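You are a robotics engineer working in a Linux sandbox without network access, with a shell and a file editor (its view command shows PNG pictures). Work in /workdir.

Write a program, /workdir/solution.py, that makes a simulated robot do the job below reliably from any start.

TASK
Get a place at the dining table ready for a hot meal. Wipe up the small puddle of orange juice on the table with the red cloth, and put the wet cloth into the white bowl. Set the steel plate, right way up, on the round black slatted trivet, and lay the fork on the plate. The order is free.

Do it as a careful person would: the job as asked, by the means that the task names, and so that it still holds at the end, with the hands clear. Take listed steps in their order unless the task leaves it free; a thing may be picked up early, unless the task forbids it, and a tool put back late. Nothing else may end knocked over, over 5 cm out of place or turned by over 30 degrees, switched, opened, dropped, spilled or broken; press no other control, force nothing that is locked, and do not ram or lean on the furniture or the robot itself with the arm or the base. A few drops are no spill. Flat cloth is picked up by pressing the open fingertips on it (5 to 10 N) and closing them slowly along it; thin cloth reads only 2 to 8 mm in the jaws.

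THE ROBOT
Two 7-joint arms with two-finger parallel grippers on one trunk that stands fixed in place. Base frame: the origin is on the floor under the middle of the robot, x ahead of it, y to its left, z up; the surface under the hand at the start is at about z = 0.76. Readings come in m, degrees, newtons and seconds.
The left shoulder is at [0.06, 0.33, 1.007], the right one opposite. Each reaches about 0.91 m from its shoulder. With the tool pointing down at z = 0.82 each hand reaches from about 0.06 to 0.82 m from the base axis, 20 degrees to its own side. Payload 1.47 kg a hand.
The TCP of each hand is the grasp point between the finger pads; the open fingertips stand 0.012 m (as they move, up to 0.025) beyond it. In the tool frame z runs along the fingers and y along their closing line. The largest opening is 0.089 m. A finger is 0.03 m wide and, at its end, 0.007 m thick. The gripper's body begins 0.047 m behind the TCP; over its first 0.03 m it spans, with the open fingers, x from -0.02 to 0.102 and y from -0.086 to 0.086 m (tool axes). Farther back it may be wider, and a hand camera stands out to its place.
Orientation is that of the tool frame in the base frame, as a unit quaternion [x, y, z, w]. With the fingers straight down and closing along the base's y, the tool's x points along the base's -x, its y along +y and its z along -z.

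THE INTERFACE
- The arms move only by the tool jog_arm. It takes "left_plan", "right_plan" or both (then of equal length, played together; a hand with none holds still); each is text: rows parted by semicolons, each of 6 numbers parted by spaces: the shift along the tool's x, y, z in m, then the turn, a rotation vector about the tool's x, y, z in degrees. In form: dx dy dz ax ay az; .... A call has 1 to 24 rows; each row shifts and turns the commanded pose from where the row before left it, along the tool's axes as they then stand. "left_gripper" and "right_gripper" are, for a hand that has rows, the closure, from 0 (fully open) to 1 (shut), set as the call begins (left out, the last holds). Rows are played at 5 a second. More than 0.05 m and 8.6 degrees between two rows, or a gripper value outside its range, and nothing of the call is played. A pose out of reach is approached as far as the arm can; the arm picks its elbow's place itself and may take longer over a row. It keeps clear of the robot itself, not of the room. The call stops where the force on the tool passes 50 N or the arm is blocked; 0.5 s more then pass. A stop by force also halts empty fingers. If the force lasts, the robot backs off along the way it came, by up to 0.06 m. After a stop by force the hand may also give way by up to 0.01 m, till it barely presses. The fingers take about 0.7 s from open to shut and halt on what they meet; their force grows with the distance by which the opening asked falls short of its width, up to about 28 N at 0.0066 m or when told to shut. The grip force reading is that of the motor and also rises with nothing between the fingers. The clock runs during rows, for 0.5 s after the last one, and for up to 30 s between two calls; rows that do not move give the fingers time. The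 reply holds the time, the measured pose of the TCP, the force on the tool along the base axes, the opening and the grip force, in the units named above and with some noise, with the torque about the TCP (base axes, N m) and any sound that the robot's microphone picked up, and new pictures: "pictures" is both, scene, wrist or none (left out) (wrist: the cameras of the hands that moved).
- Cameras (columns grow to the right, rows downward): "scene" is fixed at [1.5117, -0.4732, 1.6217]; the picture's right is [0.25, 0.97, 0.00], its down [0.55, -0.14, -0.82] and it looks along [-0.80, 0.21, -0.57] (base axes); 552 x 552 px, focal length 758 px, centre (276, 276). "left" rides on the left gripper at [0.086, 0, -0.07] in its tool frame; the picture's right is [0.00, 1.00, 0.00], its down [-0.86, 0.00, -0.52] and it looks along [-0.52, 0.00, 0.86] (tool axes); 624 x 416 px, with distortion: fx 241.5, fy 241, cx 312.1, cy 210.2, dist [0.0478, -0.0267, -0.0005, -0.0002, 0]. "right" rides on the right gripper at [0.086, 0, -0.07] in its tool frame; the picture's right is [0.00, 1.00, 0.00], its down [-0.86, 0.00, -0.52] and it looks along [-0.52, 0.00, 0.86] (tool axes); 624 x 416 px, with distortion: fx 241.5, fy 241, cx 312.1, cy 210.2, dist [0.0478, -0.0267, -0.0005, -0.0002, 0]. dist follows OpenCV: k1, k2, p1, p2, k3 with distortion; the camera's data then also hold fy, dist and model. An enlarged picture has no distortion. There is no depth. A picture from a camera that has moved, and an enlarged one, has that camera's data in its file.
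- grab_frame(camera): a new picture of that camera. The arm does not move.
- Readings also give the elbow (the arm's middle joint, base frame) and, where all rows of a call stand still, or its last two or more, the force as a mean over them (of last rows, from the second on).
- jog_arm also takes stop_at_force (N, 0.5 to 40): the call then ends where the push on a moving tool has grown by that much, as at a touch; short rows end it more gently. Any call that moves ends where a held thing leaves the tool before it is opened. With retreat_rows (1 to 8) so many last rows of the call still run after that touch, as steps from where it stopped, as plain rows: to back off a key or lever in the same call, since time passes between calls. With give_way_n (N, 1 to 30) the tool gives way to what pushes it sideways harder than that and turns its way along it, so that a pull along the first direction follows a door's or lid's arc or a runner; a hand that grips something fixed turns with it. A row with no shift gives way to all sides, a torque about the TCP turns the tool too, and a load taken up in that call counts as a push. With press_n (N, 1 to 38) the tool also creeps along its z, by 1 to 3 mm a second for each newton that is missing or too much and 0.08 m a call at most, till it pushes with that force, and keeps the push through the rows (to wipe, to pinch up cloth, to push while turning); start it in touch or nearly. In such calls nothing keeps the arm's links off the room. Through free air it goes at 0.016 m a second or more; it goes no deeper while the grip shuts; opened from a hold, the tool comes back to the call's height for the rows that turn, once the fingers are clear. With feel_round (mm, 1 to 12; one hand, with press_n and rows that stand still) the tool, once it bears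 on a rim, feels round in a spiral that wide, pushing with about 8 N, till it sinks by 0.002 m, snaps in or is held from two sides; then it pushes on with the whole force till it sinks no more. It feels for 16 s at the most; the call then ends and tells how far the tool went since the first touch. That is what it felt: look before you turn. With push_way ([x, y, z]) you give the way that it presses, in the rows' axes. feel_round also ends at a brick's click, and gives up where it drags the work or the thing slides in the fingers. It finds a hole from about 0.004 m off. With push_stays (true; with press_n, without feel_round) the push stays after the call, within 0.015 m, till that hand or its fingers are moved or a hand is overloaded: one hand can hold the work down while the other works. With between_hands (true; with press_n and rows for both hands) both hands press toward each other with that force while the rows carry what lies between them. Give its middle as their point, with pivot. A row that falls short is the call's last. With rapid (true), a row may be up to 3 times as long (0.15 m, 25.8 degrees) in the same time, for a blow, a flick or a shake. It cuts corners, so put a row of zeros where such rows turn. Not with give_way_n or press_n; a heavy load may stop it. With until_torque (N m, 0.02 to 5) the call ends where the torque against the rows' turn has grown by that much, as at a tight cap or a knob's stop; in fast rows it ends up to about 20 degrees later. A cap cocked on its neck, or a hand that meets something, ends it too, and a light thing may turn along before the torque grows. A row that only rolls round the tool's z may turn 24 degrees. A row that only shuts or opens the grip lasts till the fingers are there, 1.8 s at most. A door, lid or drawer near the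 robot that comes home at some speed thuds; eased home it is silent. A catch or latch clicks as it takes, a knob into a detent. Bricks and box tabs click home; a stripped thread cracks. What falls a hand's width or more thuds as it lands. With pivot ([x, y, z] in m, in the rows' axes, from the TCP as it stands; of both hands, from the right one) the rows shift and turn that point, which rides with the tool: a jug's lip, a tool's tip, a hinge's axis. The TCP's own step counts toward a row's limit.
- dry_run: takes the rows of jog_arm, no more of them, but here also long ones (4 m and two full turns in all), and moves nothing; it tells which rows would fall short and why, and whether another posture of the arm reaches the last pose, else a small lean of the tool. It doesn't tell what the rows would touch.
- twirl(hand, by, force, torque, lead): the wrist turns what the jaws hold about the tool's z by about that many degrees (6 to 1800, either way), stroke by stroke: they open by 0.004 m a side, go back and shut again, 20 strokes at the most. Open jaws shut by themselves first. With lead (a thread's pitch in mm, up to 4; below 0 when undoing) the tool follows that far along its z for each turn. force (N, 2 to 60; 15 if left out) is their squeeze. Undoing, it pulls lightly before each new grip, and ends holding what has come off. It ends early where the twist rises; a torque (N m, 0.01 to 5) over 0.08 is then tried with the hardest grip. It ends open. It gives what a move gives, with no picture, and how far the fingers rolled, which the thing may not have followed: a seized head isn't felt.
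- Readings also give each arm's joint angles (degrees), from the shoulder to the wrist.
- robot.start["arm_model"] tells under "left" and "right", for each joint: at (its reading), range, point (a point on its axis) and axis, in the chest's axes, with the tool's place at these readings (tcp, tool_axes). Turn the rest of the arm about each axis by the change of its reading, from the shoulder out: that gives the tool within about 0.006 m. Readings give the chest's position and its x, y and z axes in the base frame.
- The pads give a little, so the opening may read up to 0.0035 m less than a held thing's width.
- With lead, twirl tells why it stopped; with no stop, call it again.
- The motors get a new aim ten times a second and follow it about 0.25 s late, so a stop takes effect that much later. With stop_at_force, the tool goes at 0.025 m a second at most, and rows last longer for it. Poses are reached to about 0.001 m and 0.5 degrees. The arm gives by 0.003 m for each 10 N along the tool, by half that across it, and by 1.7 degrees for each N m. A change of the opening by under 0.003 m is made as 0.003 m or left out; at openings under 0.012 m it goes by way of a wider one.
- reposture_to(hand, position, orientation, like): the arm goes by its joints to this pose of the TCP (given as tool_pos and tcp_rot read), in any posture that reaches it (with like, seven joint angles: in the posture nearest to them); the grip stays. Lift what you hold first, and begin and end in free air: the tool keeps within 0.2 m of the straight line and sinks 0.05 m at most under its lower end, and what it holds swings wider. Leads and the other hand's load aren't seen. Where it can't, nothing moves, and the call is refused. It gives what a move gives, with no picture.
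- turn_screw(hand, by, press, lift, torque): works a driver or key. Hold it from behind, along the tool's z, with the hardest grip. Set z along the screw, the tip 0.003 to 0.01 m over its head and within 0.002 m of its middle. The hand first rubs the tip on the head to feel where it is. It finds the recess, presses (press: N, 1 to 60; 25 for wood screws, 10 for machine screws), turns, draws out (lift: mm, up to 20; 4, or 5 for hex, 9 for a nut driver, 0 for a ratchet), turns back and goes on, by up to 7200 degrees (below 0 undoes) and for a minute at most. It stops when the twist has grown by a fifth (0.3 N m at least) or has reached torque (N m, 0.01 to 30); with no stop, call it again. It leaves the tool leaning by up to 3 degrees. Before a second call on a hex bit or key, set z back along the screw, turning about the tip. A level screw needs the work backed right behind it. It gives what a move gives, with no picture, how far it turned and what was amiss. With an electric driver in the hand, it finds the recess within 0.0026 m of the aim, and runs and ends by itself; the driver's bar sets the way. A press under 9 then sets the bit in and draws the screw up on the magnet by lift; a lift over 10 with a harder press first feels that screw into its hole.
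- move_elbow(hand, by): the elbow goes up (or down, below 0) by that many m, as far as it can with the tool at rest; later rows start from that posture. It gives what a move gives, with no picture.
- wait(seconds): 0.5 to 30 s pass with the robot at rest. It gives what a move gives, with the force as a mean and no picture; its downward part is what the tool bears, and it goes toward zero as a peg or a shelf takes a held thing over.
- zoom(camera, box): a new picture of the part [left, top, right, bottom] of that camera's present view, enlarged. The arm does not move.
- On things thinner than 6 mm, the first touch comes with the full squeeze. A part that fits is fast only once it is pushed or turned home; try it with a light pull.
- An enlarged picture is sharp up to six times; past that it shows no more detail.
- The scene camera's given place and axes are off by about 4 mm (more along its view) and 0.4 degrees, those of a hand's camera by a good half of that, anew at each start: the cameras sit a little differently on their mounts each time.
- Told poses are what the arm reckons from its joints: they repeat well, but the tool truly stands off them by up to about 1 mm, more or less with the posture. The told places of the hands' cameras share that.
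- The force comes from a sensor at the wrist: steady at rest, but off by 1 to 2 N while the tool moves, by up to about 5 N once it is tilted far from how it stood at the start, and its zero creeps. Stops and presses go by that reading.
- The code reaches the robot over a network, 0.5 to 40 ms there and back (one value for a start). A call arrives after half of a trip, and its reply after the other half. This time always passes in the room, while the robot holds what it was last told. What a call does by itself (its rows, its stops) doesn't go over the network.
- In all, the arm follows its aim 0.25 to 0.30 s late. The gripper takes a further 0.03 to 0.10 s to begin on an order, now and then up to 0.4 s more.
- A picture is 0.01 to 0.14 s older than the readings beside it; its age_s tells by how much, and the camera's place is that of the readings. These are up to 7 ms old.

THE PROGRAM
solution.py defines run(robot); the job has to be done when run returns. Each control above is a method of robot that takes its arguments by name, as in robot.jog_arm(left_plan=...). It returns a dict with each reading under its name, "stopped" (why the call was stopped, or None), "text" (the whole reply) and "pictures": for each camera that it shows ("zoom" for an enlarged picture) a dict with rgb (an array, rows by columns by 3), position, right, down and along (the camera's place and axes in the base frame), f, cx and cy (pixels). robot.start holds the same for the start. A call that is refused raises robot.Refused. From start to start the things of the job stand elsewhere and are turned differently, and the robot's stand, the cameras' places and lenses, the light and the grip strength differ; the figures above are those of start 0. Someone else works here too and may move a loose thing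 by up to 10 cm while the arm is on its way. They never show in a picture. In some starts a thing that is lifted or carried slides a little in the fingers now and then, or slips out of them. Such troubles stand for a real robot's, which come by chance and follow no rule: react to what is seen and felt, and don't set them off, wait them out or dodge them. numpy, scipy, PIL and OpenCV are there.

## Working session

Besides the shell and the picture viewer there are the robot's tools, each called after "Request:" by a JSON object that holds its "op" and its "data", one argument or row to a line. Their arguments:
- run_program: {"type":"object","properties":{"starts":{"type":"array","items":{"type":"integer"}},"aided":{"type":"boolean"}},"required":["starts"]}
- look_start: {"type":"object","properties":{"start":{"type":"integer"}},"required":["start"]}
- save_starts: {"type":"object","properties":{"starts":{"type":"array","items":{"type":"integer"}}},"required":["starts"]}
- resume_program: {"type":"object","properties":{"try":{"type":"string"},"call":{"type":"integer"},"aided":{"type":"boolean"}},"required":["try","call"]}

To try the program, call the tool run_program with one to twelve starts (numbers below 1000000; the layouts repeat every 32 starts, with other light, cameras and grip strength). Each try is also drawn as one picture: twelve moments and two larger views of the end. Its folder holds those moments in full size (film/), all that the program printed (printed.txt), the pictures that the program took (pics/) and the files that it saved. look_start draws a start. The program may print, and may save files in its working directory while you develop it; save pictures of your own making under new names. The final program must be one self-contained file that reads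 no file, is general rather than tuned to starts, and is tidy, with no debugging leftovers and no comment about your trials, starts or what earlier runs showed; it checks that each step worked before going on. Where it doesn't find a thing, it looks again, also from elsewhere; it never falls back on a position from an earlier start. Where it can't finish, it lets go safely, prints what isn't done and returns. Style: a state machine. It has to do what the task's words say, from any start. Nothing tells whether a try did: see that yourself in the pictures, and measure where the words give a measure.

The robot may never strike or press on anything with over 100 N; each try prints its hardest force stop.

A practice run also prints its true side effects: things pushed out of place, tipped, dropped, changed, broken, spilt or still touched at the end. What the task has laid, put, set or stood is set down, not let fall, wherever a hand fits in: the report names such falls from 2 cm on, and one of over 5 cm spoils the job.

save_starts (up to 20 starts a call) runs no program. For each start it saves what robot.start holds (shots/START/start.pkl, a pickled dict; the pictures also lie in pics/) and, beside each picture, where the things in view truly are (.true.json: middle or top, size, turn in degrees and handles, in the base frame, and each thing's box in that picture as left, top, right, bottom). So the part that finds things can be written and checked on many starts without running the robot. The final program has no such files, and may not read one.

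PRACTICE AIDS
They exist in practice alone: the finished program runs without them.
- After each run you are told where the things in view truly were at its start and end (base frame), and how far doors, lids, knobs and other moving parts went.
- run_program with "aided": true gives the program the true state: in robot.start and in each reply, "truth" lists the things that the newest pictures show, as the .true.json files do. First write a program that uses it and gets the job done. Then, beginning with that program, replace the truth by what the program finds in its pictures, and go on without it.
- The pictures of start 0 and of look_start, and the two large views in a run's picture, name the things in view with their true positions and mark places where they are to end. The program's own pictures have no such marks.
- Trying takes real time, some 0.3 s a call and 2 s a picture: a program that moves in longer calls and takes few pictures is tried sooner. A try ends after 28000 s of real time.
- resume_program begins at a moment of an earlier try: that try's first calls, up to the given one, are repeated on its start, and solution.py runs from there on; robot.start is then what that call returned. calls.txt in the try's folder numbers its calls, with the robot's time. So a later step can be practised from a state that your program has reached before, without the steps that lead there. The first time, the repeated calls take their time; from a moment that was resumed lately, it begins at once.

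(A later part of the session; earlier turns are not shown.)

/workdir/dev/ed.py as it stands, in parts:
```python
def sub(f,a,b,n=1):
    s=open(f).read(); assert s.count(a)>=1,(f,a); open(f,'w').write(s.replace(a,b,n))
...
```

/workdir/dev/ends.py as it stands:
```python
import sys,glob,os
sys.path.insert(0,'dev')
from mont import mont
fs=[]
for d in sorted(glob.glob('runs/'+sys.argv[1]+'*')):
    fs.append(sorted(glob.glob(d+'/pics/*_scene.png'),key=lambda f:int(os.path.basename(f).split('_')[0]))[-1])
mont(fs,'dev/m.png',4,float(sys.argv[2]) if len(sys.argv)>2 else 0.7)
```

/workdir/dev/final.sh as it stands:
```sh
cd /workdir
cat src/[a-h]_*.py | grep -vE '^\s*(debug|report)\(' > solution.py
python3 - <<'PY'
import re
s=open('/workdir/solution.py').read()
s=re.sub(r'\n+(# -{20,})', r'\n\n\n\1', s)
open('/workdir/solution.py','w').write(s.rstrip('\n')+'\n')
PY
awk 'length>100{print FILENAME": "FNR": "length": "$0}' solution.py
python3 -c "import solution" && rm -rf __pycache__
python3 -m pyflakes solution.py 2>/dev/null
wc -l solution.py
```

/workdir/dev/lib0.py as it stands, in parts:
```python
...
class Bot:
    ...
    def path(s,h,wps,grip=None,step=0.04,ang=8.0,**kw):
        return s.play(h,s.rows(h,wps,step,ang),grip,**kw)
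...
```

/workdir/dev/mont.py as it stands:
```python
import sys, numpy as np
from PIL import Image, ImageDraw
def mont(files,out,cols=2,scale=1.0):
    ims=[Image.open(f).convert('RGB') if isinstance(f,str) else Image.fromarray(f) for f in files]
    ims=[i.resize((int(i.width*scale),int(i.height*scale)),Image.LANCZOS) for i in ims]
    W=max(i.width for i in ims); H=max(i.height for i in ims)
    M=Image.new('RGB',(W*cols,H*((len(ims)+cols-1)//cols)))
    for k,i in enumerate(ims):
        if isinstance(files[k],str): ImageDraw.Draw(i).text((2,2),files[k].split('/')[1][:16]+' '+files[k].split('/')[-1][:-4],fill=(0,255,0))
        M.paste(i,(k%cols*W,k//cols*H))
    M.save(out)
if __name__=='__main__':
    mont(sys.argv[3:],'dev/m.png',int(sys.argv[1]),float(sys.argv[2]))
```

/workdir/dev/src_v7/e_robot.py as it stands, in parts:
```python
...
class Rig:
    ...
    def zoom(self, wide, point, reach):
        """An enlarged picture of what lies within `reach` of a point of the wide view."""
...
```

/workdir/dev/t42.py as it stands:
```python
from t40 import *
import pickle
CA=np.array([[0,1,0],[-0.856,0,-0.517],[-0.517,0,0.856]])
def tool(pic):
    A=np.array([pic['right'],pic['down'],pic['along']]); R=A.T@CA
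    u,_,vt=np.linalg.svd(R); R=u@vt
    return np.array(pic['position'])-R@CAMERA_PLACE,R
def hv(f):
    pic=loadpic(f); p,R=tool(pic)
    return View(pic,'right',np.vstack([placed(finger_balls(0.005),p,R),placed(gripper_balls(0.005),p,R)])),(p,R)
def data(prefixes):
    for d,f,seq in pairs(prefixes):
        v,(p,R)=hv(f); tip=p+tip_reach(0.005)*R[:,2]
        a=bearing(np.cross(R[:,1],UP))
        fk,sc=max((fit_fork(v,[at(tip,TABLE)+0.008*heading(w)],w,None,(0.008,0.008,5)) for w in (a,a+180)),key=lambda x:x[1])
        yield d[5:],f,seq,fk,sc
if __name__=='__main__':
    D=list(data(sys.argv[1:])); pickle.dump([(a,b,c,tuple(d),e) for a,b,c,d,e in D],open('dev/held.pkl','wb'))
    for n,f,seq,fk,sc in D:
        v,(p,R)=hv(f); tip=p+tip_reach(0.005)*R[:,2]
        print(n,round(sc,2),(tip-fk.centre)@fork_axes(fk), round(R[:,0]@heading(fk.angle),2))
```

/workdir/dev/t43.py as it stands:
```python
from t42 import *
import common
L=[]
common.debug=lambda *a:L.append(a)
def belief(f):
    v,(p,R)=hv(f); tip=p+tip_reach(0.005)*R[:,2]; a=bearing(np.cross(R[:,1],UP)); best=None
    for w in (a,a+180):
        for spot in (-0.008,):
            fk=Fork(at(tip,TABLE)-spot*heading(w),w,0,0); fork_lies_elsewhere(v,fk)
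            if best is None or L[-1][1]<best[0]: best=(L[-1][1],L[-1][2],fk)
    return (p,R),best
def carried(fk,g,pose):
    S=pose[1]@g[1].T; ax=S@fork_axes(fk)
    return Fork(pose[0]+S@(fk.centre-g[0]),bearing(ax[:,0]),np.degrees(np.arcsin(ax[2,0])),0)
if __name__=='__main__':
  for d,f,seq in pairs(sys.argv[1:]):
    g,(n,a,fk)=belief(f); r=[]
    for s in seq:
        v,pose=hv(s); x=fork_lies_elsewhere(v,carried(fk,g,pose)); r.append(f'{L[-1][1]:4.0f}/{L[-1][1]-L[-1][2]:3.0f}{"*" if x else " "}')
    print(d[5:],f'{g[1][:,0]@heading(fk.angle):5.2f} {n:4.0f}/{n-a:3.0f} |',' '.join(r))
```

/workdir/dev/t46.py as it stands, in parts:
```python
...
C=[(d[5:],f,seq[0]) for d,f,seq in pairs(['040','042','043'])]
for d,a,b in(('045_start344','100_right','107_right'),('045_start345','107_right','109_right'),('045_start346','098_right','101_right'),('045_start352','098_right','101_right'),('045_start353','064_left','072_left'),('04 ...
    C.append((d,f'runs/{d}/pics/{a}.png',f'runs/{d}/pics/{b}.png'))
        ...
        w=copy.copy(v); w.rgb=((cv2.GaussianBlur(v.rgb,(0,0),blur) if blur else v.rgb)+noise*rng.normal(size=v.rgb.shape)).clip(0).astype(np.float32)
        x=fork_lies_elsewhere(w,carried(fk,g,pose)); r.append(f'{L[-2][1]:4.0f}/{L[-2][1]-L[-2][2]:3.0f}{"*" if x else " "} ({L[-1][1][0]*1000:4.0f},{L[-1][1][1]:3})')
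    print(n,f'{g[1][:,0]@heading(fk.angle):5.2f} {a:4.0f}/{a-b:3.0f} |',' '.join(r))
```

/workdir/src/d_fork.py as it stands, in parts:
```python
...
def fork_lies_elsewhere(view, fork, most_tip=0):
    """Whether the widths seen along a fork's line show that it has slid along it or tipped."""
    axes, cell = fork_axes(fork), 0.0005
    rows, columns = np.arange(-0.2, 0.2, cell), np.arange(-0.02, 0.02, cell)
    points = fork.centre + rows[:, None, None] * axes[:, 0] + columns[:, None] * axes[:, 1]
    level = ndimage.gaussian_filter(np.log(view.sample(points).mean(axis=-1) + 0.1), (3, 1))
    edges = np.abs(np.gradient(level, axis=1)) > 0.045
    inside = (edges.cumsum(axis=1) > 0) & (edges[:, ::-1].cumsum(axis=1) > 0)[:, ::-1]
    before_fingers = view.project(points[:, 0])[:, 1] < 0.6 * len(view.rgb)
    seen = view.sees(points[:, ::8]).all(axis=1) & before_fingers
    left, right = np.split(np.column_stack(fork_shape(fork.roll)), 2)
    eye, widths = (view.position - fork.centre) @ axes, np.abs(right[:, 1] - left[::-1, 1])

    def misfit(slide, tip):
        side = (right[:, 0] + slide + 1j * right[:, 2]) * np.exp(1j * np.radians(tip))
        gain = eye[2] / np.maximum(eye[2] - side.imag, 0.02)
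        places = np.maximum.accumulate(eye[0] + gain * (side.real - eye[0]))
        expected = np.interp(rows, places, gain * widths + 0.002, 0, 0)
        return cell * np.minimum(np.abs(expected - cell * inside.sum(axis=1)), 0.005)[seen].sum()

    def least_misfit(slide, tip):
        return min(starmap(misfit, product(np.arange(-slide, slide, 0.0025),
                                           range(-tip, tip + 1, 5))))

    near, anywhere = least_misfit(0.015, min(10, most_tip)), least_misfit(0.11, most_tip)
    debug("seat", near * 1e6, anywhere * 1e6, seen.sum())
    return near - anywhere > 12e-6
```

Request:
{"op": "run_program", "data": {
  "starts": [344,353,357,348,346],
  "aided": true
}}

```text
start 344: the program ran to its end; ended at 202 s after 180 calls; force stops 0; side effects: none; picture: runs/046_start344/film.png
truly, at the start (base frame, m): red cloth middle [0.908, -0.151, 0.773], its own corners [[0.857, -0.02, 0.763], [0.831, -0.169, 0.766], [0.851, -0.243, 0.783], [0.966, -0.049, 0.781]], 51% lying open; cereal bowl middle [0.65, -0.29, 0.794], turned -90.0 degrees; steel plate middle [0.39, -0.061, 0.774], turned -86.0 degrees; trivet middle [0.37, 0.17, 0.769], turned -90.0 degrees; fork middle [0.581, 0.087, 0.771], turned 109.0 degrees; lid middle [0.749, 0.274, 0.771], turned -44.0 degrees
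truly, at the end (base frame, m): red cloth middle [0.648, -0.295, 0.801], its own corners [[0.655, -0.245, 0.796], [0.592, -0.272, 0.822], [0.632, -0.376, 0.838], [0.647, -0.284, 0.776]], 20% lying open; cereal bowl middle [0.65, -0.29, 0.794], turned -90.0 degrees; steel plate middle [0.374, 0.175, 0.792], turned -85.0 degrees; trivet middle [0.37, 0.17, 0.769], turned -90.0 degrees; fork middle [0.379, 0.156, 0.801], turned 108.0 degrees
   0.0 s  survey
   9.5 s  take_plate
  27.4 s  set_plate
  37.9 s  survey
  44.4 s  take_fork
   FAULT tip2
          the fork does not sit in the grip as it should
  82.7 s  let_go
  89.5 s  survey
  95.2 s  take_fork
 119.9 s  lay_fork
 132.7 s  survey
 138.0 s  take_cloth
 158.8 s  wipe
 177.0 s  stow_cloth
 187.7 s  survey
 198.0 s  finish
The place is ready.

start 353: the program ran to its end; ended at 190 s after 174 calls; force stops 0; side effects: none; picture: runs/046_start353/film.png
truly, at the start (base frame, m): red cloth middle [0.908, -0.151, 0.773], its own corners [[0.857, -0.02, 0.763], [0.831, -0.169, 0.766], [0.851, -0.243, 0.783], [0.966, -0.049, 0.781]], 51% lying open; cereal bowl middle [0.65, -0.29, 0.794], turned -90.0 degrees; steel plate middle [0.405, -0.147, 0.774], turned 126.0 degrees; trivet middle [0.37, 0.17, 0.769], turned -90.0 degrees; fork middle [0.653, 0.099, 0.771], turned 170.0 degrees
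truly, at the end (base frame, m): red cloth middle [0.647, -0.296, 0.801], its own corners [[0.612, -0.245, 0.798], [0.598, -0.281, 0.827], [0.6, -0.286, 0.81], [0.642, -0.275, 0.775]], 18% lying open; cereal bowl middle [0.65, -0.29, 0.794], turned -90.0 degrees; steel plate middle [0.366, 0.172, 0.792], turned 128.0 degrees; trivet middle [0.37, 0.17, 0.769], turned -90.0 degrees; fork middle [0.386, 0.169, 0.801], turned 171.0 degrees
   0.0 s  survey
   7.5 s  take_plate
  24.9 s  set_plate
  37.9 s  survey
  42.9 s  take_fork
   FAULT tip-
          the fork does not sit in the grip as it should
  74.1 s  let_go
  80.8 s  survey
  86.5 s  take_fork
 104.3 s  lay_fork
 117.3 s  survey
 123.0 s  take_cloth
 148.8 s  wipe
 166.8 s  stow_cloth
 176.4 s  survey
 186.0 s  finish
The place is ready.

start 357: the program ran to its end; ended at 199 s after 188 calls; force stops 0; side effects: none; picture: runs/046_start357/film.png
truly, at the start (base frame, m): red cloth middle [0.677, -0.536, 0.773], its own corners [[0.733, -0.408, 0.763], [0.609, -0.495, 0.766], [0.572, -0.561, 0.783], [0.79, -0.505, 0.781]], 51% lying open; cereal bowl middle [0.396, -0.452, 0.794], turned -135.0 degrees; steel plate middle [0.347, -0.12, 0.774], turned -135.0 degrees; trivet middle [0.523, 0.071, 0.769], turned -135.0 degrees; fork middle [0.526, -0.16, 0.771], turned -139.0 degrees; spoon middle [0.531, -0.708, 0.768], turned 45.0 degrees
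truly, at the end (base frame, m): red cloth middle [0.396, -0.442, 0.804], its own corners [[0.374, -0.41, 0.787], [0.345, -0.436, 0.795], [0.364, -0.424, 0.781], [0.413, -0.39, 0.82]], 20% lying open; cereal bowl middle [0.396, -0.452, 0.794], turned -135.0 degrees; steel plate middle [0.528, 0.06, 0.792], turned 156.0 degrees; fork middle [0.542, 0.077, 0.801], turned -140.0 degrees
   0.0 s  survey
   9.8 s  take_plate
  33.6 s  set_plate
  45.5 s  survey
  54.0 s  take_fork
   FAULT tip2
  80.3 s  lay_fork
  99.8 s  survey
 104.8 s  take_plate
 124.2 s  set_plate
 132.8 s  survey
 137.6 s  take_cloth
 157.7 s  wipe
 174.8 s  stow_cloth
 184.3 s  survey
 194.4 s  finish
The place is ready.

start 348: the program ran to its end; ended at 230 s after 206 calls; force stops 0; side effects: none; picture: runs/046_start348/film.png
truly, at the start (base frame, m): red cloth middle [0.677, -0.536, 0.773], its own corners [[0.733, -0.408, 0.763], [0.609, -0.495, 0.766], [0.572, -0.561, 0.783], [0.79, -0.505, 0.781]], 51% lying open; cereal bowl middle [0.396, -0.452, 0.794], turned -135.0 degrees; steel plate middle [0.303, -0.217, 0.774], turned 75.0 degrees; trivet middle [0.523, 0.071, 0.769], turned -135.0 degrees; fork middle [0.743, -0.281, 0.771], turned 126.0 degrees
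truly, at the end (base frame, m): red cloth middle [0.393, -0.444, 0.803], its own corners [[0.361, -0.425, 0.781], [0.352, -0.424, 0.811], [0.359, -0.425, 0.786], [0.402, -0.422, 0.782]], 18% lying open; cereal bowl middle [0.396, -0.452, 0.794], turned -135.0 degrees; steel plate middle [0.522, 0.083, 0.792], turned 38.0 degrees; trivet middle [0.523, 0.071, 0.769], turned -135.0 degrees; fork middle [0.529, 0.062, 0.801], turned 105.0 degrees
   0.0 s  survey
  10.4 s  take_plate
  29.6 s  set_plate
  42.6 s  survey
  48.4 s  take_fork
   FAULT tip-
          the fork does not sit in the grip as it should
  84.5 s  let_go
  91.4 s  survey
  97.0 s  take_fork
          the fork is not in the grip (0.0000 m)
 119.3 s  let_go
 122.2 s  survey
 127.9 s  take_fork
 151.2 s  lay_fork
 164.4 s  survey
 169.9 s  take_cloth
 188.9 s  wipe
 206.7 s  stow_cloth
 216.3 s  survey
 226.2 s  finish
The place is ready.

start 346: the program ran to its end; ended at 203 s after 180 calls; force stops 0; side effects: none; picture: runs/046_start346/film.png
truly, at the start (base frame, m): red cloth middle [0.908, -0.151, 0.773], its own corners [[0.857, -0.02, 0.763], [0.831, -0.169, 0.766], [0.851, -0.243, 0.783], [0.966, -0.049, 0.781]], 51% lying open; cereal bowl middle [0.65, -0.29, 0.794], turned -90.0 degrees; steel plate middle [0.396, -0.114, 0.774], turned 104.0 degrees; trivet middle [0.37, 0.17, 0.769], turned -90.0 degrees; fork middle [0.63, -0.058, 0.771], turned 92.0 degrees; lid middle [0.749, 0.274, 0.771], turned -44.0 degrees
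truly, at the end (base frame, m): red cloth middle [0.65, -0.297, 0.803], its own corners [[0.633, -0.248, 0.783], [0.592, -0.288, 0.817], [0.603, -0.333, 0.85], [0.645, -0.266, 0.776]], 19% lying open; cereal bowl middle [0.65, -0.29, 0.794], turned -90.0 degrees; steel plate middle [0.372, 0.173, 0.792], turned 106.0 degrees; trivet middle [0.37, 0.17, 0.769], turned -90.0 degrees; fork middle [0.37, 0.154, 0.801], turned 91.0 degrees
   0.0 s  survey
   8.3 s  take_plate
  26.0 s  set_plate
  39.8 s  survey
  46.3 s  take_fork
   FAULT tip
          the fork does not sit in the grip as it should
  80.9 s  let_go
  87.8 s  survey
  92.5 s  take_fork
 117.8 s  lay_fork
 131.1 s  survey
 136.5 s  take_cloth
 160.8 s  wipe
 178.3 s  stow_cloth
 188.6 s  survey
 199.0 s  finish
The place is ready.
```

```bash
cd /workdir && grep -n -A28 "FAULT" runs/046_start357/log.txt | grep -v rough | cut -c1-150; grep -h -A2 "FAULT" runs/046*/log.txt | grep seat; P=runs/046_start357/pics; ls $P | grep png | sort -n | tr '\n' ' ' | cut -c 330-800; cat > dev/t47.py <<'EOF'
from t43 import *
for d,a,b in (('046_start357','065_right','071_right'),):
    f,s=f'runs/{d}/pics/{a}.png',f'runs/{d}/pics/{b}.png'
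    g,(a,b,fk)=belief(f); v,pose=hv(s); fk=carried(fk,g,pose)
    for tip in range(-35,11,5):
        from copy import deepcopy
    mont([np.array(Image.open(x).convert('RGB').crop((212,0,412,300))) for x in (f,s)],'dev/m.png',2,2.0)
EOF
python3 dev/t47.py
```

```text
43:   FAULT tip2
44-   . tipping True
45-   . seat 72.2688 62.7597 173
46-  80.3 s  lay_fork
49-   . plate [0.524 0.07  0.803] [0.522 0.07  0.803] 6
52-   . plate [0.524 0.07  0.803] [0.523 0.07  0.803] 5
55-   . plate [0.524 0.07  0.803] [0.523 0.07  0.803] 4
58-   . plate [0.524 0.07  0.803] [0.524 0.069 0.803] 3
61-   . plate [0.524 0.07  0.803] [0.541 0.097 0.803] 2
64-   . plate [0.541 0.097 0.803] [0.54  0.099 0.803] 3
67-   . plate [0.541 0.097 0.803] [0.541 0.098 0.803] 2
70-   . plate [0.541 0.097 0.803] [0.542 0.097 0.803] 1
71-   . laid [0.555 0.109 0.812] [0.555 0.109 0.819] w0.0088 F[0.  0.2 1.1] g27.9 m59 q[36. 40.  7.]
   . seat 155.8712 78.3104 174
   . seat 278.5141 66.8549 175
   . seat 348.6351 318.0023 171
   . seat 56.9797 36.8218 177
   . seat 72.2688 62.7597 173
scene.png 050_right.png 051_zoom.png 054_right.png 061_right.png 067_right.png 070_right.png 071_left.png 072_scene.png 074_right.png 075_left.png 076_scene.png 078_right.png 079_left.png 080_scene.png 082_right.png 083_left.png 084_scene.png 086_right.png 087_left.png 088_scene.png 091_right.png 092_left.png 093_scene.png 095_right.png 096_left.png 097_scene.png 099_right.png 100_left.png 101_scene.png 110_right.png 111_left.png 112_scene.png 113_zoom.png 114_zoom.pTraceback (most recent call last):
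  File "/workdir/dev/t47.py", line 4, in <module>
    g,(a,b,fk)=belief(f); v,pose=hv(s); fk=carried(fk,g,pose)
               ~~~~~~^^^
  File "/workdir/dev/t43.py", line 6, in belief
    v,(p,R)=hv(f); tip=p+tip_reach(0.005)*R[:,2]; a=bearing(np.cross(R[:,1],UP)); best=None
            ~~^^^
  File "/workdir/dev/t42.py", line 9, in hv
    pic=loadpic(f); p,R=tool(pic)
  File "/workdir/dev/geo.py", line 19, in loadpic
    p=json.load(open(path[:-4]+'.json')); p={k:(np.array(v) if isinstance(v,list) else v) for k,v in p.items()}
                ~~~~^^^^^^^^^^^^^^^^^^^
FileNotFoundError: [Errno 2] No such file or directory: 'runs/046_start357/pics/065_right.json'
```

View /workdir/dev/m.png

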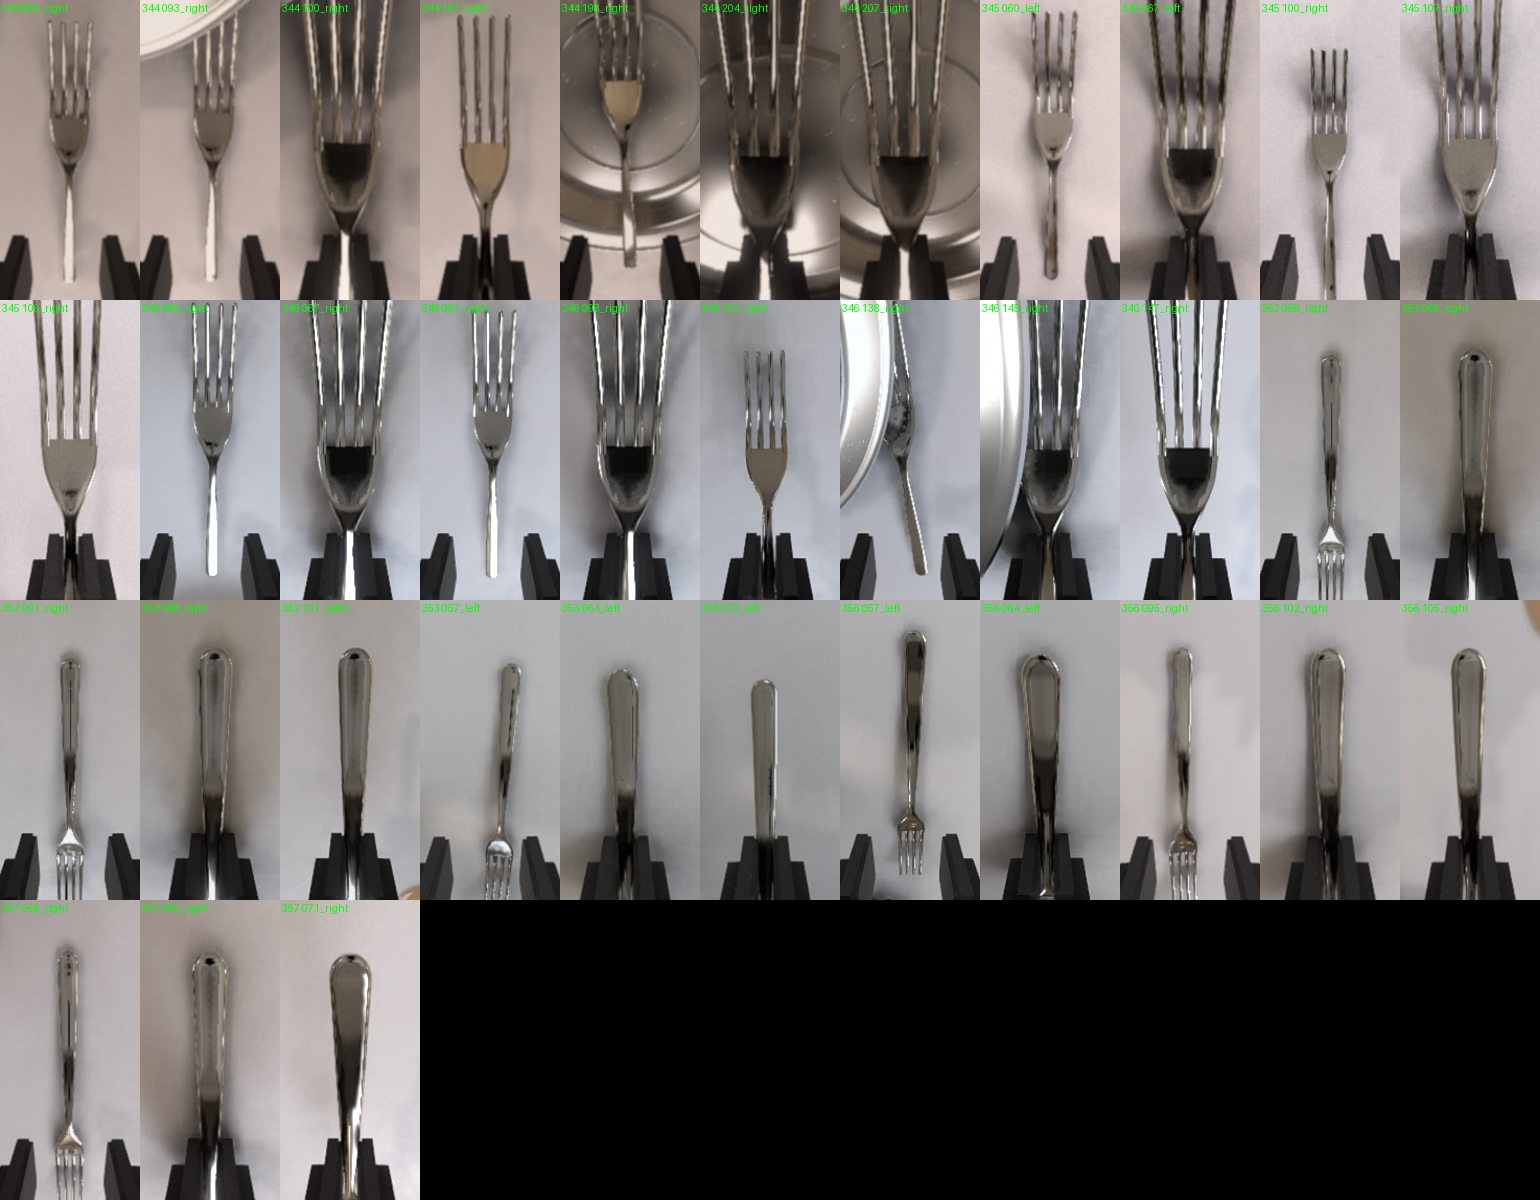

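```bash
cd /workdir && python3 - <<'EOF'
exec(open('dev/ed.py').read())
sub('src/d_fork.py','min(10, most_tip)','min(5, most_tip)')
s=open('dev/t46.py').read()
s=s.replace("L[-2]","L[-1]").replace("carried(fk,g,pose))","carried(fk,g,pose),50)").replace(" ({L[-1][1][0]*1000:4.0f},{L[-1][1][1]:3})","").replace("('045_start357','065_right','071_right'))","('045_start357','065_right','071_right'),('046_start357','061_right','067_right'))")
open('dev/t46.py','w').write(s)
EOF
python3 dev/t46.py
```

```text
040_start196 -1.00  266/ -0 |   61/  0    60/  0    67/  0 
040_start320 -1.00  163/106 |  148/114*  147/113*  151/114*
040_start326 -1.00  183/ -0 |   58/ -0    58/ -0    61/ -0 
040_start339 -0.91  177/ -0 |   72/ -0    73/ -0    87/ -0 
042_start344  1.00  162/  0 |  117/ -0   118/ -0   122/ -0 
042_start345  1.00  215/  0 |   88/ -0    89/ -0    88/ -0 
042_start346  1.00  165/ -0 |  124/ -0   123/ -0   139/  0 
042_start347  0.98  262/  0 |  106/ -0   106/ -0   118/ -0 
042_start348  1.00  152/  0 |  124/  0   121/  0   119/  0 
042_start349  1.00  160/  0 |  116/ -0   116/ -0   125/ -0 
042_start350  1.00  115/  0 |  130/  0   128/  0   130/  0 
042_start351 -0.83  267/ -0 |   65/ -0    66/ -0    56/ -0 
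042_start352 -1.00  196/ -0 |  207/ 94*  208/ 94*  211/111*
042_start353 -1.00  173/ -0 |   59/ -0    59/ -0    64/ -0 
042_start354  0.91  342/  5 |  247/  0   247/  0   254/ -0 
042_start355  1.00  140/  0 |   85/  0    85/  0    85/ -0 
043_start356  1.00  195/  0 |  121/ -0   118/ -0   127/ -0 
043_start357 -1.00  201/  0 |   31/ -0    31/ -0    45/ -0 
043_start358  0.98  275/ -0 |  109/ -0   109/ -0    96/ -0 
043_start359  0.98  207/  0 |  160/ -0   160/ -0   168/ -0 
043_start359  0.82  713/ 52 |  710/  5   707/  1   730/ 94*
043_start360  1.00  114/ -0 |   95/  0    96/  0   101/  0 
043_start361  1.00  182/  0 |  117/ -0   117/ -0   117/  0 
043_start362 -0.98  244/ -0 |   60/ -0    59/ -0    67/ -0 
043_start363 -0.98  227/ -0 |   53/ -0    52/ -0    62/ -0 
043_start364  0.98  218/  0 |  106/ -0   108/ -0    88/ -0 
043_start365 -0.98  164/ -0 |   51/ -0    51/ -0    52/ -0 
043_start366 -0.83  302/  0 |   66/ -0    69/ -0    70/ -0 
043_start367 -1.00  183/  0 |   55/  0    52/  0    61/ -0 
045_start344  1.00  149/ -0 |  230/151*  230/151*  219/138*
045_start345  0.98  222/ -0 |   89/ -0    90/ -0    93/ -0 
045_start346  1.00  146/ -0 |  299/216*  299/218*  289/206*
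045_start352 -1.00  212/  0 |   51/ -0    51/ -0    55/ -0 
045_start353 -1.00  143/ -0 |   49/  7    49/  8    77/ 52*
045_start356 -1.00  309/ -0 |   67/ -0    67/ -0    68/ -0 
045_start357 -1.00  245/ 13 |  102/ 47*  103/ 47*  134/ 37*
046_start357 -1.00  209/  0 |  118/ 57*  116/ 54*   95/ 36*
```

```bash
cd /workdir && sh dev/final.sh; python3 dev/unused.py; cp solution.py dev/final_4.py; cp -r src dev/src_v8; md5sum solution.py; wc -l solution.py; diff dev/final_3.py solution.py; awk 'length>100' solution.py | wc -l
```

```text
1767 solution.py
[]
efc2c1e1ab7314a95f5c96668c7047da  solution.py
1767 solution.py
11c11
< from itertools import product
---
> from itertools import product, starmap
703,704c703,704
< def fork_lies_elsewhere(view, fork):
<     """Whether the widths seen along a fork's line show that it lies farther along that line."""
---
> def fork_lies_elsewhere(view, fork, most_tip=0):
>     """Whether the widths seen along a fork's line show that it has slid along it or tipped."""
714,716c714
<     eye = (view.position - fork.centre) @ axes
<     gain = eye[2] / (eye[2] - right[:, 2])
<     widths = gain * np.abs(right[:, 1] - left[::-1, 1]) + 0.002
---
>     eye, widths = (view.position - fork.centre) @ axes, np.abs(right[:, 1] - left[::-1, 1])
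718,719c716,720
<     def misfit(slide):
<         expected = np.interp(rows, eye[0] + gain * (right[:, 0] + slide - eye[0]), widths, 0, 0)
---
>     def misfit(slide, tip):
>         side = (right[:, 0] + slide + 1j * right[:, 2]) * np.exp(1j * np.radians(tip))
>         gain = eye[2] / np.maximum(eye[2] - side.imag, 0.02)
>         places = np.maximum.accumulate(eye[0] + gain * (side.real - eye[0]))
>         expected = np.interp(rows, places, gain * widths + 0.002, 0, 0)
722c723,727
<     near, anywhere = (min(map(misfit, np.arange(-far, far, 0.0025))) for far in (0.015, 0.11))
---
>     def least_misfit(slide, tip):
>         return min(starmap(misfit, product(np.arange(-slide, slide, 0.0025),
>                                            range(-tip, tip + 1, 5))))
> 
>     near, anywhere = least_misfit(0.015, min(5, most_tip)), least_misfit(0.11, most_tip)
1061c1066,1067
<     def find_trivet(self, views, plate, near=None):
---
>     def find_trivet(self, views, plate):
>         """Look for the trivet on the table top, near its last place if there is one."""
1063,1064c1069,1071
<         rough, score = find_round(views, TRIVET, near=near)
<         if score < 0.33:
---
>         rough, score = find_round(views, TRIVET, near=self.trivet)
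>         on_table = self.top is None or (self.top & self.grid.mask([rough])).any()
>         if score < 0.33 or not on_table:
1559c1566
<         scene.find_trivet(views, seen, near=scene.trivet)
---
>         scene.find_trivet(views, seen)
1628,1629c1635,1637
<         hand.go(*[carrying(self.hold.grasp, fork, f) for f in fork_lift(scene, fork)], step=0.02)
<         self.check_grip("fork", 0.018)
---
>         way = fork_lift(scene, fork)
>         hand.go(*[carrying(self.hold.grasp, fork, f) for f in way], step=0.02)
>         self.check_fork_seat(way[-1], most_tip=50)
1632,1633c1640,1641
<     def check_fork_seat(self, fork):
<         """The jaws have to be at the planned spot, unless a fresh look has cleared that doubt."""
---
>     def check_fork_seat(self, fork, most_tip=0):
>         """The fork has to sit in the jaws as planned; a doubt is raised once for each place."""
1637c1645
<             if fork_lies_elsewhere(view, fork):
---
>             if fork_lies_elsewhere(view, fork, most_tip):
1639c1647
<                 raise StepFailed("the fork is not gripped at the right spot")
---
>                 raise StepFailed("the fork does not sit in the grip as it should")
0
```

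Request:
{"op": "run_program", "data": {
  "starts": [368,369,370,371,372,373,374,375,376,377,378,379]
}}

```text
start 368: the program ran to its end; ended at 153 s after 142 calls; force stops 0; side effects: none; picture: runs/047_start368/film.png
truly, at the start (base frame, m): red cloth middle [0.677, -0.536, 0.773], its own corners [[0.733, -0.408, 0.763], [0.609, -0.495, 0.766], [0.572, -0.561, 0.783], [0.79, -0.505, 0.781]], 51% lying open; cereal bowl middle [0.396, -0.452, 0.794], turned -135.0 degrees; steel plate middle [0.337, -0.176, 0.774], turned 81.0 degrees; trivet middle [0.523, 0.071, 0.769], turned -135.0 degrees; fork middle [0.665, -0.16, 0.771], turned 140.0 degrees; spoon middle [0.531, -0.708, 0.768], turned 45.0 degrees
truly, at the end (base frame, m): red cloth middle [0.397, -0.448, 0.801], its own corners [[0.368, -0.429, 0.777], [0.339, -0.438, 0.826], [0.334, -0.46, 0.809], [0.407, -0.389, 0.816]], 19% lying open; cereal bowl middle [0.396, -0.452, 0.794], turned -135.0 degrees; steel plate middle [0.526, 0.083, 0.792], turned 9.0 degrees; trivet middle [0.523, 0.071, 0.769], turned -135.0 degrees; fork middle [0.54, 0.069, 0.801], turned 140.0 degrees
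   0.0 s  survey
   9.8 s  take_plate
  30.9 s  set_plate
  44.4 s  survey
  53.0 s  take_fork
  73.3 s  lay_fork
  86.1 s  survey
  92.9 s  take_cloth
 111.6 s  wipe
 128.9 s  stow_cloth
 138.8 s  survey
 149.1 s  finish
The place is ready.

start 369: the program ran to its end; ended at 153 s after 148 calls; force stops 0; side effects: none; picture: runs/047_start369/film.png
truly, at the start (base frame, m): red cloth middle [0.908, -0.101, 0.773], its own corners [[0.857, 0.03, 0.763], [0.831, -0.119, 0.766], [0.851, -0.192, 0.783], [0.966, 0.001, 0.781]], 51% lying open; cereal bowl middle [0.65, -0.24, 0.794], turned -90.0 degrees; steel plate middle [0.397, -0.083, 0.774], turned 108.0 degrees; trivet middle [0.37, 0.22, 0.769], turned -90.0 degrees; fork middle [0.807, 0.17, 0.771], turned 144.0 degrees
truly, at the end (base frame, m): red cloth middle [0.648, -0.25, 0.804], its own corners [[0.597, -0.208, 0.816], [0.595, -0.244, 0.812], [0.586, -0.29, 0.849], [0.654, -0.228, 0.775]], 19% lying open; cereal bowl middle [0.65, -0.24, 0.794], turned -90.0 degrees; steel plate middle [0.37, 0.205, 0.792], turned 108.0 degrees; fork middle [0.377, 0.225, 0.801], turned -108.0 degrees
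   0.0 s  survey
   7.4 s  take_plate
  25.8 s  set_plate
  39.9 s  survey
  46.5 s  take_fork
  67.4 s  lay_fork
  81.0 s  survey
  87.8 s  take_cloth
 109.2 s  wipe
 126.7 s  stow_cloth
 136.3 s  survey
 147.8 s  finish
The place is ready.

start 370: the program ran to its end; ended at 153 s after 145 calls; force stops 0; side effects: none; picture: runs/047_start370/film.png
truly, at the start (base frame, m): red cloth middle [0.677, -0.536, 0.773], its own corners [[0.733, -0.408, 0.763], [0.609, -0.495, 0.766], [0.572, -0.561, 0.783], [0.79, -0.505, 0.781]], 51% lying open; cereal bowl middle [0.396, -0.452, 0.794], turned -135.0 degrees; steel plate middle [0.33, -0.158, 0.774], turned -113.0 degrees; trivet middle [0.523, 0.071, 0.769], turned -135.0 degrees; fork middle [0.573, -0.17, 0.771], turned 76.0 degrees; spoon middle [0.531, -0.708, 0.768], turned 45.0 degrees
truly, at the end (base frame, m): red cloth middle [0.394, -0.448, 0.802], its own corners [[0.378, -0.416, 0.786], [0.345, -0.42, 0.828], [0.35, -0.438, 0.789], [0.405, -0.436, 0.784]], 19% lying open; cereal bowl middle [0.396, -0.452, 0.794], turned -135.0 degrees; steel plate middle [0.531, 0.081, 0.792], turned 176.0 degrees; trivet middle [0.523, 0.071, 0.769], turned -135.0 degrees; fork middle [0.528, 0.074, 0.805], turned 78.0 degrees
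   0.0 s  survey
  10.7 s  take_plate
  28.9 s  set_plate
  43.4 s  survey
  50.3 s  take_fork
  70.6 s  lay_fork
  83.2 s  survey
  88.6 s  take_cloth
 112.4 s  wipe
 129.4 s  stow_cloth
 139.1 s  survey
 149.3 s  finish
The place is ready.

start 371: the program ran to its end; ended at 155 s after 145 calls; force stops 0; side effects: none; picture: runs/047_start371/film.png
truly, at the start (base frame, m): red cloth middle [0.908, -0.151, 0.773], its own corners [[0.857, -0.02, 0.763], [0.831, -0.169, 0.766], [0.851, -0.243, 0.783], [0.966, -0.049, 0.781]], 51% lying open; cereal bowl middle [0.65, -0.29, 0.794], turned -90.0 degrees; steel plate middle [0.395, -0.141, 0.774], turned 162.0 degrees; trivet middle [0.37, 0.17, 0.769], turned -90.0 degrees; fork middle [0.706, 0.086, 0.771], turned 176.0 degrees
truly, at the end (base frame, m): red cloth middle [0.65, -0.294, 0.803], its own corners [[0.617, -0.244, 0.797], [0.602, -0.3, 0.79], [0.634, -0.3, 0.79], [0.642, -0.276, 0.771]], 19% lying open; cereal bowl middle [0.65, -0.29, 0.794], turned -90.0 degrees; steel plate middle [0.37, 0.167, 0.792], turned 163.0 degrees; trivet middle [0.37, 0.17, 0.769], turned -90.0 degrees; fork middle [0.375, 0.185, 0.801], turned -108.0 degrees
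   0.0 s  survey
   6.5 s  take_plate
  24.2 s  set_plate
  37.4 s  survey
  44.4 s  take_fork
  65.1 s  lay_fork
  81.1 s  survey
  88.7 s  take_cloth
 112.0 s  wipe
 129.8 s  stow_cloth
 140.0 s  survey
 150.8 s  finish
The place is ready.

start 372: the program ran to its end; ended at 149 s after 145 calls; force stops 0; side effects: none; picture: runs/047_start372/film.png
truly, at the start (base frame, m): red cloth middle [0.908, -0.151, 0.773], its own corners [[0.857, -0.02, 0.763], [0.831, -0.169, 0.766], [0.851, -0.243, 0.783], [0.966, -0.049, 0.781]], 51% lying open; cereal bowl middle [0.65, -0.29, 0.794], turned -90.0 degrees; steel plate middle [0.389, -0.128, 0.774], turned -169.0 degrees; trivet middle [0.37, 0.17, 0.769], turned -90.0 degrees; fork middle [0.617, 0.022, 0.771], turned 86.0 degrees
truly, at the end (base frame, m): red cloth middle [0.649, -0.295, 0.804], its own corners [[0.617, -0.242, 0.801], [0.597, -0.291, 0.799], [0.627, -0.288, 0.794], [0.645, -0.276, 0.773]], 19% lying open; cereal bowl middle [0.65, -0.29, 0.794], turned -90.0 degrees; steel plate middle [0.377, 0.162, 0.792], turned -168.0 degrees; trivet middle [0.37, 0.17, 0.769], turned -90.0 degrees; fork middle [0.375, 0.142, 0.801], turned 84.0 degrees
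   0.0 s  survey
   7.1 s  take_plate
  24.0 s  set_plate
  37.3 s  survey
  42.2 s  take_fork
  67.9 s  lay_fork
  80.6 s  survey
  87.4 s  take_cloth
 107.9 s  wipe
 125.3 s  stow_cloth
 135.0 s  survey
 145.2 s  finish
The place is ready.

start 373: the program ran to its end; ended at 180 s after 165 calls; force stops 0; side effects: none; picture: runs/047_start373/film.png
truly, at the start (base frame, m): red cloth middle [0.677, -0.536, 0.773], its own corners [[0.733, -0.408, 0.763], [0.609, -0.495, 0.766], [0.572, -0.561, 0.783], [0.79, -0.505, 0.781]], 51% lying open; cereal bowl middle [0.396, -0.452, 0.794], turned -135.0 degrees; steel plate middle [0.309, -0.204, 0.774], turned 30.0 degrees; trivet middle [0.523, 0.071, 0.769], turned -135.0 degrees; fork middle [0.609, -0.21, 0.771], turned 48.0 degrees; spoon middle [0.531, -0.708, 0.768], turned 45.0 degrees
truly, at the end (base frame, m): red cloth middle [0.398, -0.444, 0.803], its own corners [[0.372, -0.416, 0.781], [0.344, -0.436, 0.797], [0.363, -0.425, 0.78], [0.449, -0.443, 0.866]], 20% lying open; cereal bowl middle [0.396, -0.452, 0.794], turned -135.0 degrees; steel plate middle [0.525, 0.076, 0.792], turned -68.0 degrees; trivet middle [0.523, 0.071, 0.769], turned -135.0 degrees; fork middle [0.51, 0.063, 0.801], turned 47.0 degrees
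   0.0 s  survey
   9.7 s  take_plate
  31.2 s  set_plate
  45.7 s  survey
  54.2 s  take_fork
          the right arm was stopped in row 7 (right hand): the held thing left the tool; the commanded pose is now the measured one
  71.5 s  let_go
  74.4 s  survey
  80.3 s  take_fork
  98.0 s  lay_fork
 110.7 s  survey
 116.0 s  take_cloth
 138.5 s  wipe
 155.2 s  stow_cloth
 164.9 s  survey
 175.4 s  finish
The place is ready.

start 374: the program ran to its end; ended at 147 s after 146 calls; force stops 0; side effects: none; picture: runs/047_start374/film.png
truly, at the start (base frame, m): red cloth middle [0.908, -0.151, 0.773], its own corners [[0.857, -0.02, 0.763], [0.831, -0.169, 0.766], [0.851, -0.243, 0.783], [0.966, -0.049, 0.781]], 51% lying open; cereal bowl middle [0.65, -0.29, 0.794], turned -90.0 degrees; steel plate middle [0.387, -0.145, 0.774], turned 9.0 degrees; trivet middle [0.37, 0.17, 0.769], turned -90.0 degrees; fork middle [0.73, 0.117, 0.771], turned -22.0 degrees; lid middle [0.749, 0.274, 0.771], turned -44.0 degrees; toothpick tube middle [0.763, 0.289, 0.771], turned -44.0 degrees
truly, at the end (base frame, m): red cloth middle [0.647, -0.292, 0.8], its own corners [[0.641, -0.245, 0.784], [0.589, -0.279, 0.818], [0.631, -0.371, 0.84], [0.648, -0.276, 0.775]], 20% lying open; cereal bowl middle [0.65, -0.29, 0.794], turned -90.0 degrees; steel plate middle [0.375, 0.178, 0.792], turned 8.0 degrees; trivet middle [0.37, 0.17, 0.769], turned -90.0 degrees; fork middle [0.358, 0.169, 0.801], turned 22.0 degrees
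   0.0 s  survey
   8.8 s  take_plate
  25.9 s  set_plate
  39.3 s  survey
  44.5 s  take_fork
  63.9 s  lay_fork
  78.0 s  survey
  83.8 s  take_cloth
 104.3 s  wipe
 121.0 s  stow_cloth
 131.0 s  survey
 142.1 s  finish
The place is ready.

start 375: the program ran to its end; ended at 149 s after 145 calls; force stops 0; side effects: none; picture: runs/047_start375/film.png
truly, at the start (base frame, m): red cloth middle [0.908, -0.201, 0.773], its own corners [[0.857, -0.07, 0.763], [0.831, -0.219, 0.766], [0.851, -0.293, 0.783], [0.966, -0.099, 0.781]], 51% lying open; cereal bowl middle [0.65, -0.34, 0.794], turned -90.0 degrees; steel plate middle [0.402, -0.21, 0.774], turned 71.0 degrees; trivet middle [0.37, 0.12, 0.769], turned -90.0 degrees; fork middle [0.602, -0.003, 0.771], turned -111.0 degrees
truly, at the end (base frame, m): red cloth middle [0.654, -0.335, 0.802], its own corners [[0.633, -0.292, 0.788], [0.59, -0.326, 0.815], [0.609, -0.356, 0.788], [0.658, -0.332, 0.775]], 17% lying open; cereal bowl middle [0.65, -0.34, 0.794], turned -90.0 degrees; steel plate middle [0.372, 0.121, 0.792], turned 71.0 degrees; trivet middle [0.37, 0.12, 0.769], turned -90.0 degrees; fork middle [0.376, 0.141, 0.801], turned -111.0 degrees
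   0.0 s  survey
   6.5 s  take_plate
  23.3 s  set_plate
  36.2 s  survey
  41.1 s  take_fork
  66.0 s  lay_fork
  80.7 s  survey
  85.5 s  take_cloth
 107.9 s  wipe
 124.7 s  stow_cloth
 134.6 s  survey
 144.5 s  finish
The place is ready.

start 376: the program ran to its end; ended at 150 s after 142 calls; force stops 0; side effects: none; picture: runs/047_start376/film.png
truly, at the start (base frame, m): red cloth middle [0.908, -0.151, 0.773], its own corners [[0.857, -0.02, 0.763], [0.831, -0.169, 0.766], [0.851, -0.242, 0.783], [0.966, -0.049, 0.781]], 51% lying open; cereal bowl middle [0.65, -0.29, 0.794], turned -90.0 degrees; steel plate middle [0.39, -0.061, 0.774], turned -86.0 degrees; trivet middle [0.37, 0.17, 0.769], turned -90.0 degrees; fork middle [0.581, 0.087, 0.771], turned 109.0 degrees; lid middle [0.749, 0.274, 0.771], turned -44.0 degrees; toothpick tube middle [0.763, 0.289, 0.771], turned -44.0 degrees
truly, at the end (base frame, m): red cloth middle [0.654, -0.297, 0.803], its own corners [[0.619, -0.231, 0.832], [0.592, -0.279, 0.803], [0.621, -0.374, 0.84], [0.651, -0.289, 0.775]], 22% lying open; cereal bowl middle [0.65, -0.29, 0.794], turned -90.0 degrees; steel plate middle [0.372, 0.172, 0.792], turned -86.0 degrees; trivet middle [0.37, 0.17, 0.769], turned -90.0 degrees; fork middle [0.372, 0.169, 0.806], turned 109.0 degrees
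   0.0 s  survey
   7.9 s  take_plate
  25.5 s  set_plate
  36.7 s  survey
  41.9 s  take_fork
  68.3 s  lay_fork
  81.3 s  survey
  86.2 s  take_cloth
 106.6 s  wipe
 124.7 s  stow_cloth
 135.7 s  survey
 145.7 s  finish
The place is ready.

start 377: the program ran to its end; ended at 208 s after 205 calls; force stops 0; side effects: none; picture: runs/047_start377/film.png
truly, at the start (base frame, m): red cloth middle [0.908, -0.151, 0.773], its own corners [[0.857, -0.02, 0.763], [0.831, -0.169, 0.766], [0.851, -0.242, 0.783], [0.966, -0.049, 0.781]], 51% lying open; cereal bowl middle [0.65, -0.29, 0.794], turned -90.0 degrees; steel plate middle [0.402, -0.12, 0.774], turned -65.0 degrees; trivet middle [0.37, 0.17, 0.769], turned -90.0 degrees; fork middle [0.619, 0.135, 0.771], turned 3.0 degrees
truly, at the end (base frame, m): red cloth middle [0.646, -0.285, 0.801], its own corners [[0.618, -0.241, 0.811], [0.595, -0.284, 0.82], [0.602, -0.312, 0.808], [0.627, -0.256, 0.779]], 19% lying open; cereal bowl middle [0.65, -0.288, 0.794], turned -90.0 degrees; steel plate middle [0.366, 0.179, 0.792], turned -65.0 degrees; trivet middle [0.37, 0.17, 0.769], turned -90.0 degrees; fork middle [0.346, 0.178, 0.801], turned 2.0 degrees
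   0.0 s  survey
   6.8 s  take_plate
  23.8 s  set_plate
  37.8 s  survey
  44.5 s  take_fork
          the fork is no longer where it was
  57.2 s  let_go
  60.1 s  survey
  65.7 s  take_fork
          the fork is no longer where it was
  77.9 s  let_go
  80.7 s  survey
  85.7 s  take_fork
          the fork is no longer where it was
  98.2 s  let_go
 101.2 s  survey
 106.8 s  take_fork
 124.2 s  lay_fork
 138.5 s  survey
 143.8 s  take_cloth
 164.8 s  wipe
 182.2 s  stow_cloth
 191.8 s  survey
 202.8 s  finish
The place is ready.

start 378: the program ran to its end; ended at 149 s after 143 calls; force stops 0; side effects: none; picture: runs/047_start378/film.png
truly, at the start (base frame, m): red cloth middle [0.908, -0.151, 0.773], its own corners [[0.857, -0.02, 0.763], [0.831, -0.169, 0.766], [0.851, -0.243, 0.783], [0.966, -0.049, 0.781]], 51% lying open; cereal bowl middle [0.65, -0.29, 0.794], turned -90.0 degrees; steel plate middle [0.396, -0.114, 0.774], turned 104.0 degrees; trivet middle [0.37, 0.17, 0.769], turned -90.0 degrees; fork middle [0.63, -0.058, 0.771], turned 92.0 degrees
truly, at the end (base frame, m): red cloth middle [0.649, -0.297, 0.805], its own corners [[0.612, -0.252, 0.792], [0.598, -0.286, 0.803], [0.608, -0.295, 0.789], [0.641, -0.274, 0.774]], 18% lying open; cereal bowl middle [0.65, -0.29, 0.794], turned -90.0 degrees; steel plate middle [0.367, 0.18, 0.792], turned 107.0 degrees; trivet middle [0.37, 0.17, 0.769], turned -90.0 degrees; fork middle [0.367, 0.163, 0.801], turned 92.0 degrees
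   0.0 s  survey
   7.4 s  take_plate
  24.7 s  set_plate
  37.1 s  survey
  43.6 s  take_fork
  65.2 s  lay_fork
  78.3 s  survey
  84.5 s  take_cloth
 106.4 s  wipe
 123.4 s  stow_cloth
 133.7 s  survey
 144.2 s  finish
The place is ready.

start 379: the program ran to its end; ended at 157 s after 142 calls; force stops 0; side effects: none; picture: runs/047_start379/film.png
truly, at the start (base frame, m): red cloth middle [0.908, -0.201, 0.773], its own corners [[0.857, -0.07, 0.763], [0.831, -0.219, 0.766], [0.851, -0.293, 0.783], [0.966, -0.099, 0.781]], 51% lying open; cereal bowl middle [0.65, -0.34, 0.794], turned -90.0 degrees; steel plate middle [0.425, -0.199, 0.774], turned 96.0 degrees; trivet middle [0.37, 0.12, 0.769], turned -90.0 degrees; fork middle [0.706, 0.095, 0.771], turned 10.0 degrees
truly, at the end (base frame, m): red cloth middle [0.646, -0.339, 0.8], its own corners [[0.589, -0.344, 0.807], [0.595, -0.325, 0.822], [0.597, -0.344, 0.793], [0.641, -0.32, 0.775]], 19% lying open; cereal bowl middle [0.65, -0.34, 0.794], turned -90.0 degrees; steel plate middle [0.37, 0.132, 0.792], turned 97.0 degrees; trivet middle [0.37, 0.12, 0.769], turned -90.0 degrees; fork middle [0.363, 0.113, 0.801], turned 69.0 degrees
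   0.0 s  survey
   8.7 s  take_plate
  29.9 s  set_plate
  42.9 s  survey
  50.8 s  take_fork
  69.8 s  lay_fork
  83.8 s  survey
  91.3 s  take_cloth
 112.9 s  wipe
 130.5 s  stow_cloth
 141.1 s  survey
 152.3 s  finish
The place is ready.
```

```bash
cd /workdir && python3 dev/ends.py 047 0.6; cp dev/m.png dev/m2.png; P=runs/047_start377/pics; ls $P | grep png | sort -n | tr '\n' ' ' | cut -c 250-1200; python3 - <<'EOF'
import glob,os,sys
sys.path.insert(0,'dev')
from mont import mont
def srt(p): return sorted(glob.glob(p),key=lambda f:int(os.path.basename(f).split('_')[0]))
fs=[srt(f'runs/047_start{s}/pics/*zoom.png')[-1] for s in (370,376)]
P=srt('runs/047_start377/pics/*.png'); num=[int(os.path.basename(f).split('_')[0]) for f in P]
fs+=[f for i,f in enumerate(P[:-1]) if 48<num[i]<125 and (f.endswith(('left.png','right.png')) and num[i-1]<num[i]-1 and not P[i+1].endswith('left.png') or f.endswith('left.png') and num[i-1]<num[i]-1)]
mont(fs[:12],'dev/m.png',3,0.8)
EOF
```

```text
scene.png 043_right.png 044_left.png 045_scene.png 046_zoom.png 047_zoom.png 048_zoom.png 049_zoom.png 053_left.png 054_zoom.png 059_left.png 066_right.png 067_left.png 068_scene.png 069_zoom.png 070_zoom.png 071_zoom.png 072_zoom.png 076_left.png 077_zoom.png 082_left.png 089_right.png 090_left.png 091_scene.png 092_zoom.png 093_zoom.png 094_zoom.png 095_zoom.png 099_left.png 100_zoom.png 105_left.png 112_right.png 113_left.png 114_scene.png 115_zoom.png 116_zoom.png 117_zoom.png 118_zoom.png 121_left.png 122_zoom.png 123_zoom.png 126_left.png 133_left.png 135_left.png 137_right.png 138_left.png 139_scene.png 141_right.png 142_left.png 143_scene.png 145_right.png 146_left.png 147_scene.png 149_right.png 150_left.png 151_scene.png 153_right.png 154_left.png 155_scene.png 157_right.png 158_left.png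 159_scene.png 167_right.png 168_left.png 169_scene.png 170_zoom.png 171_zoom.png 172_zoom.png 173_zoom.png 176_right.png 181_right.png 182_lef
```

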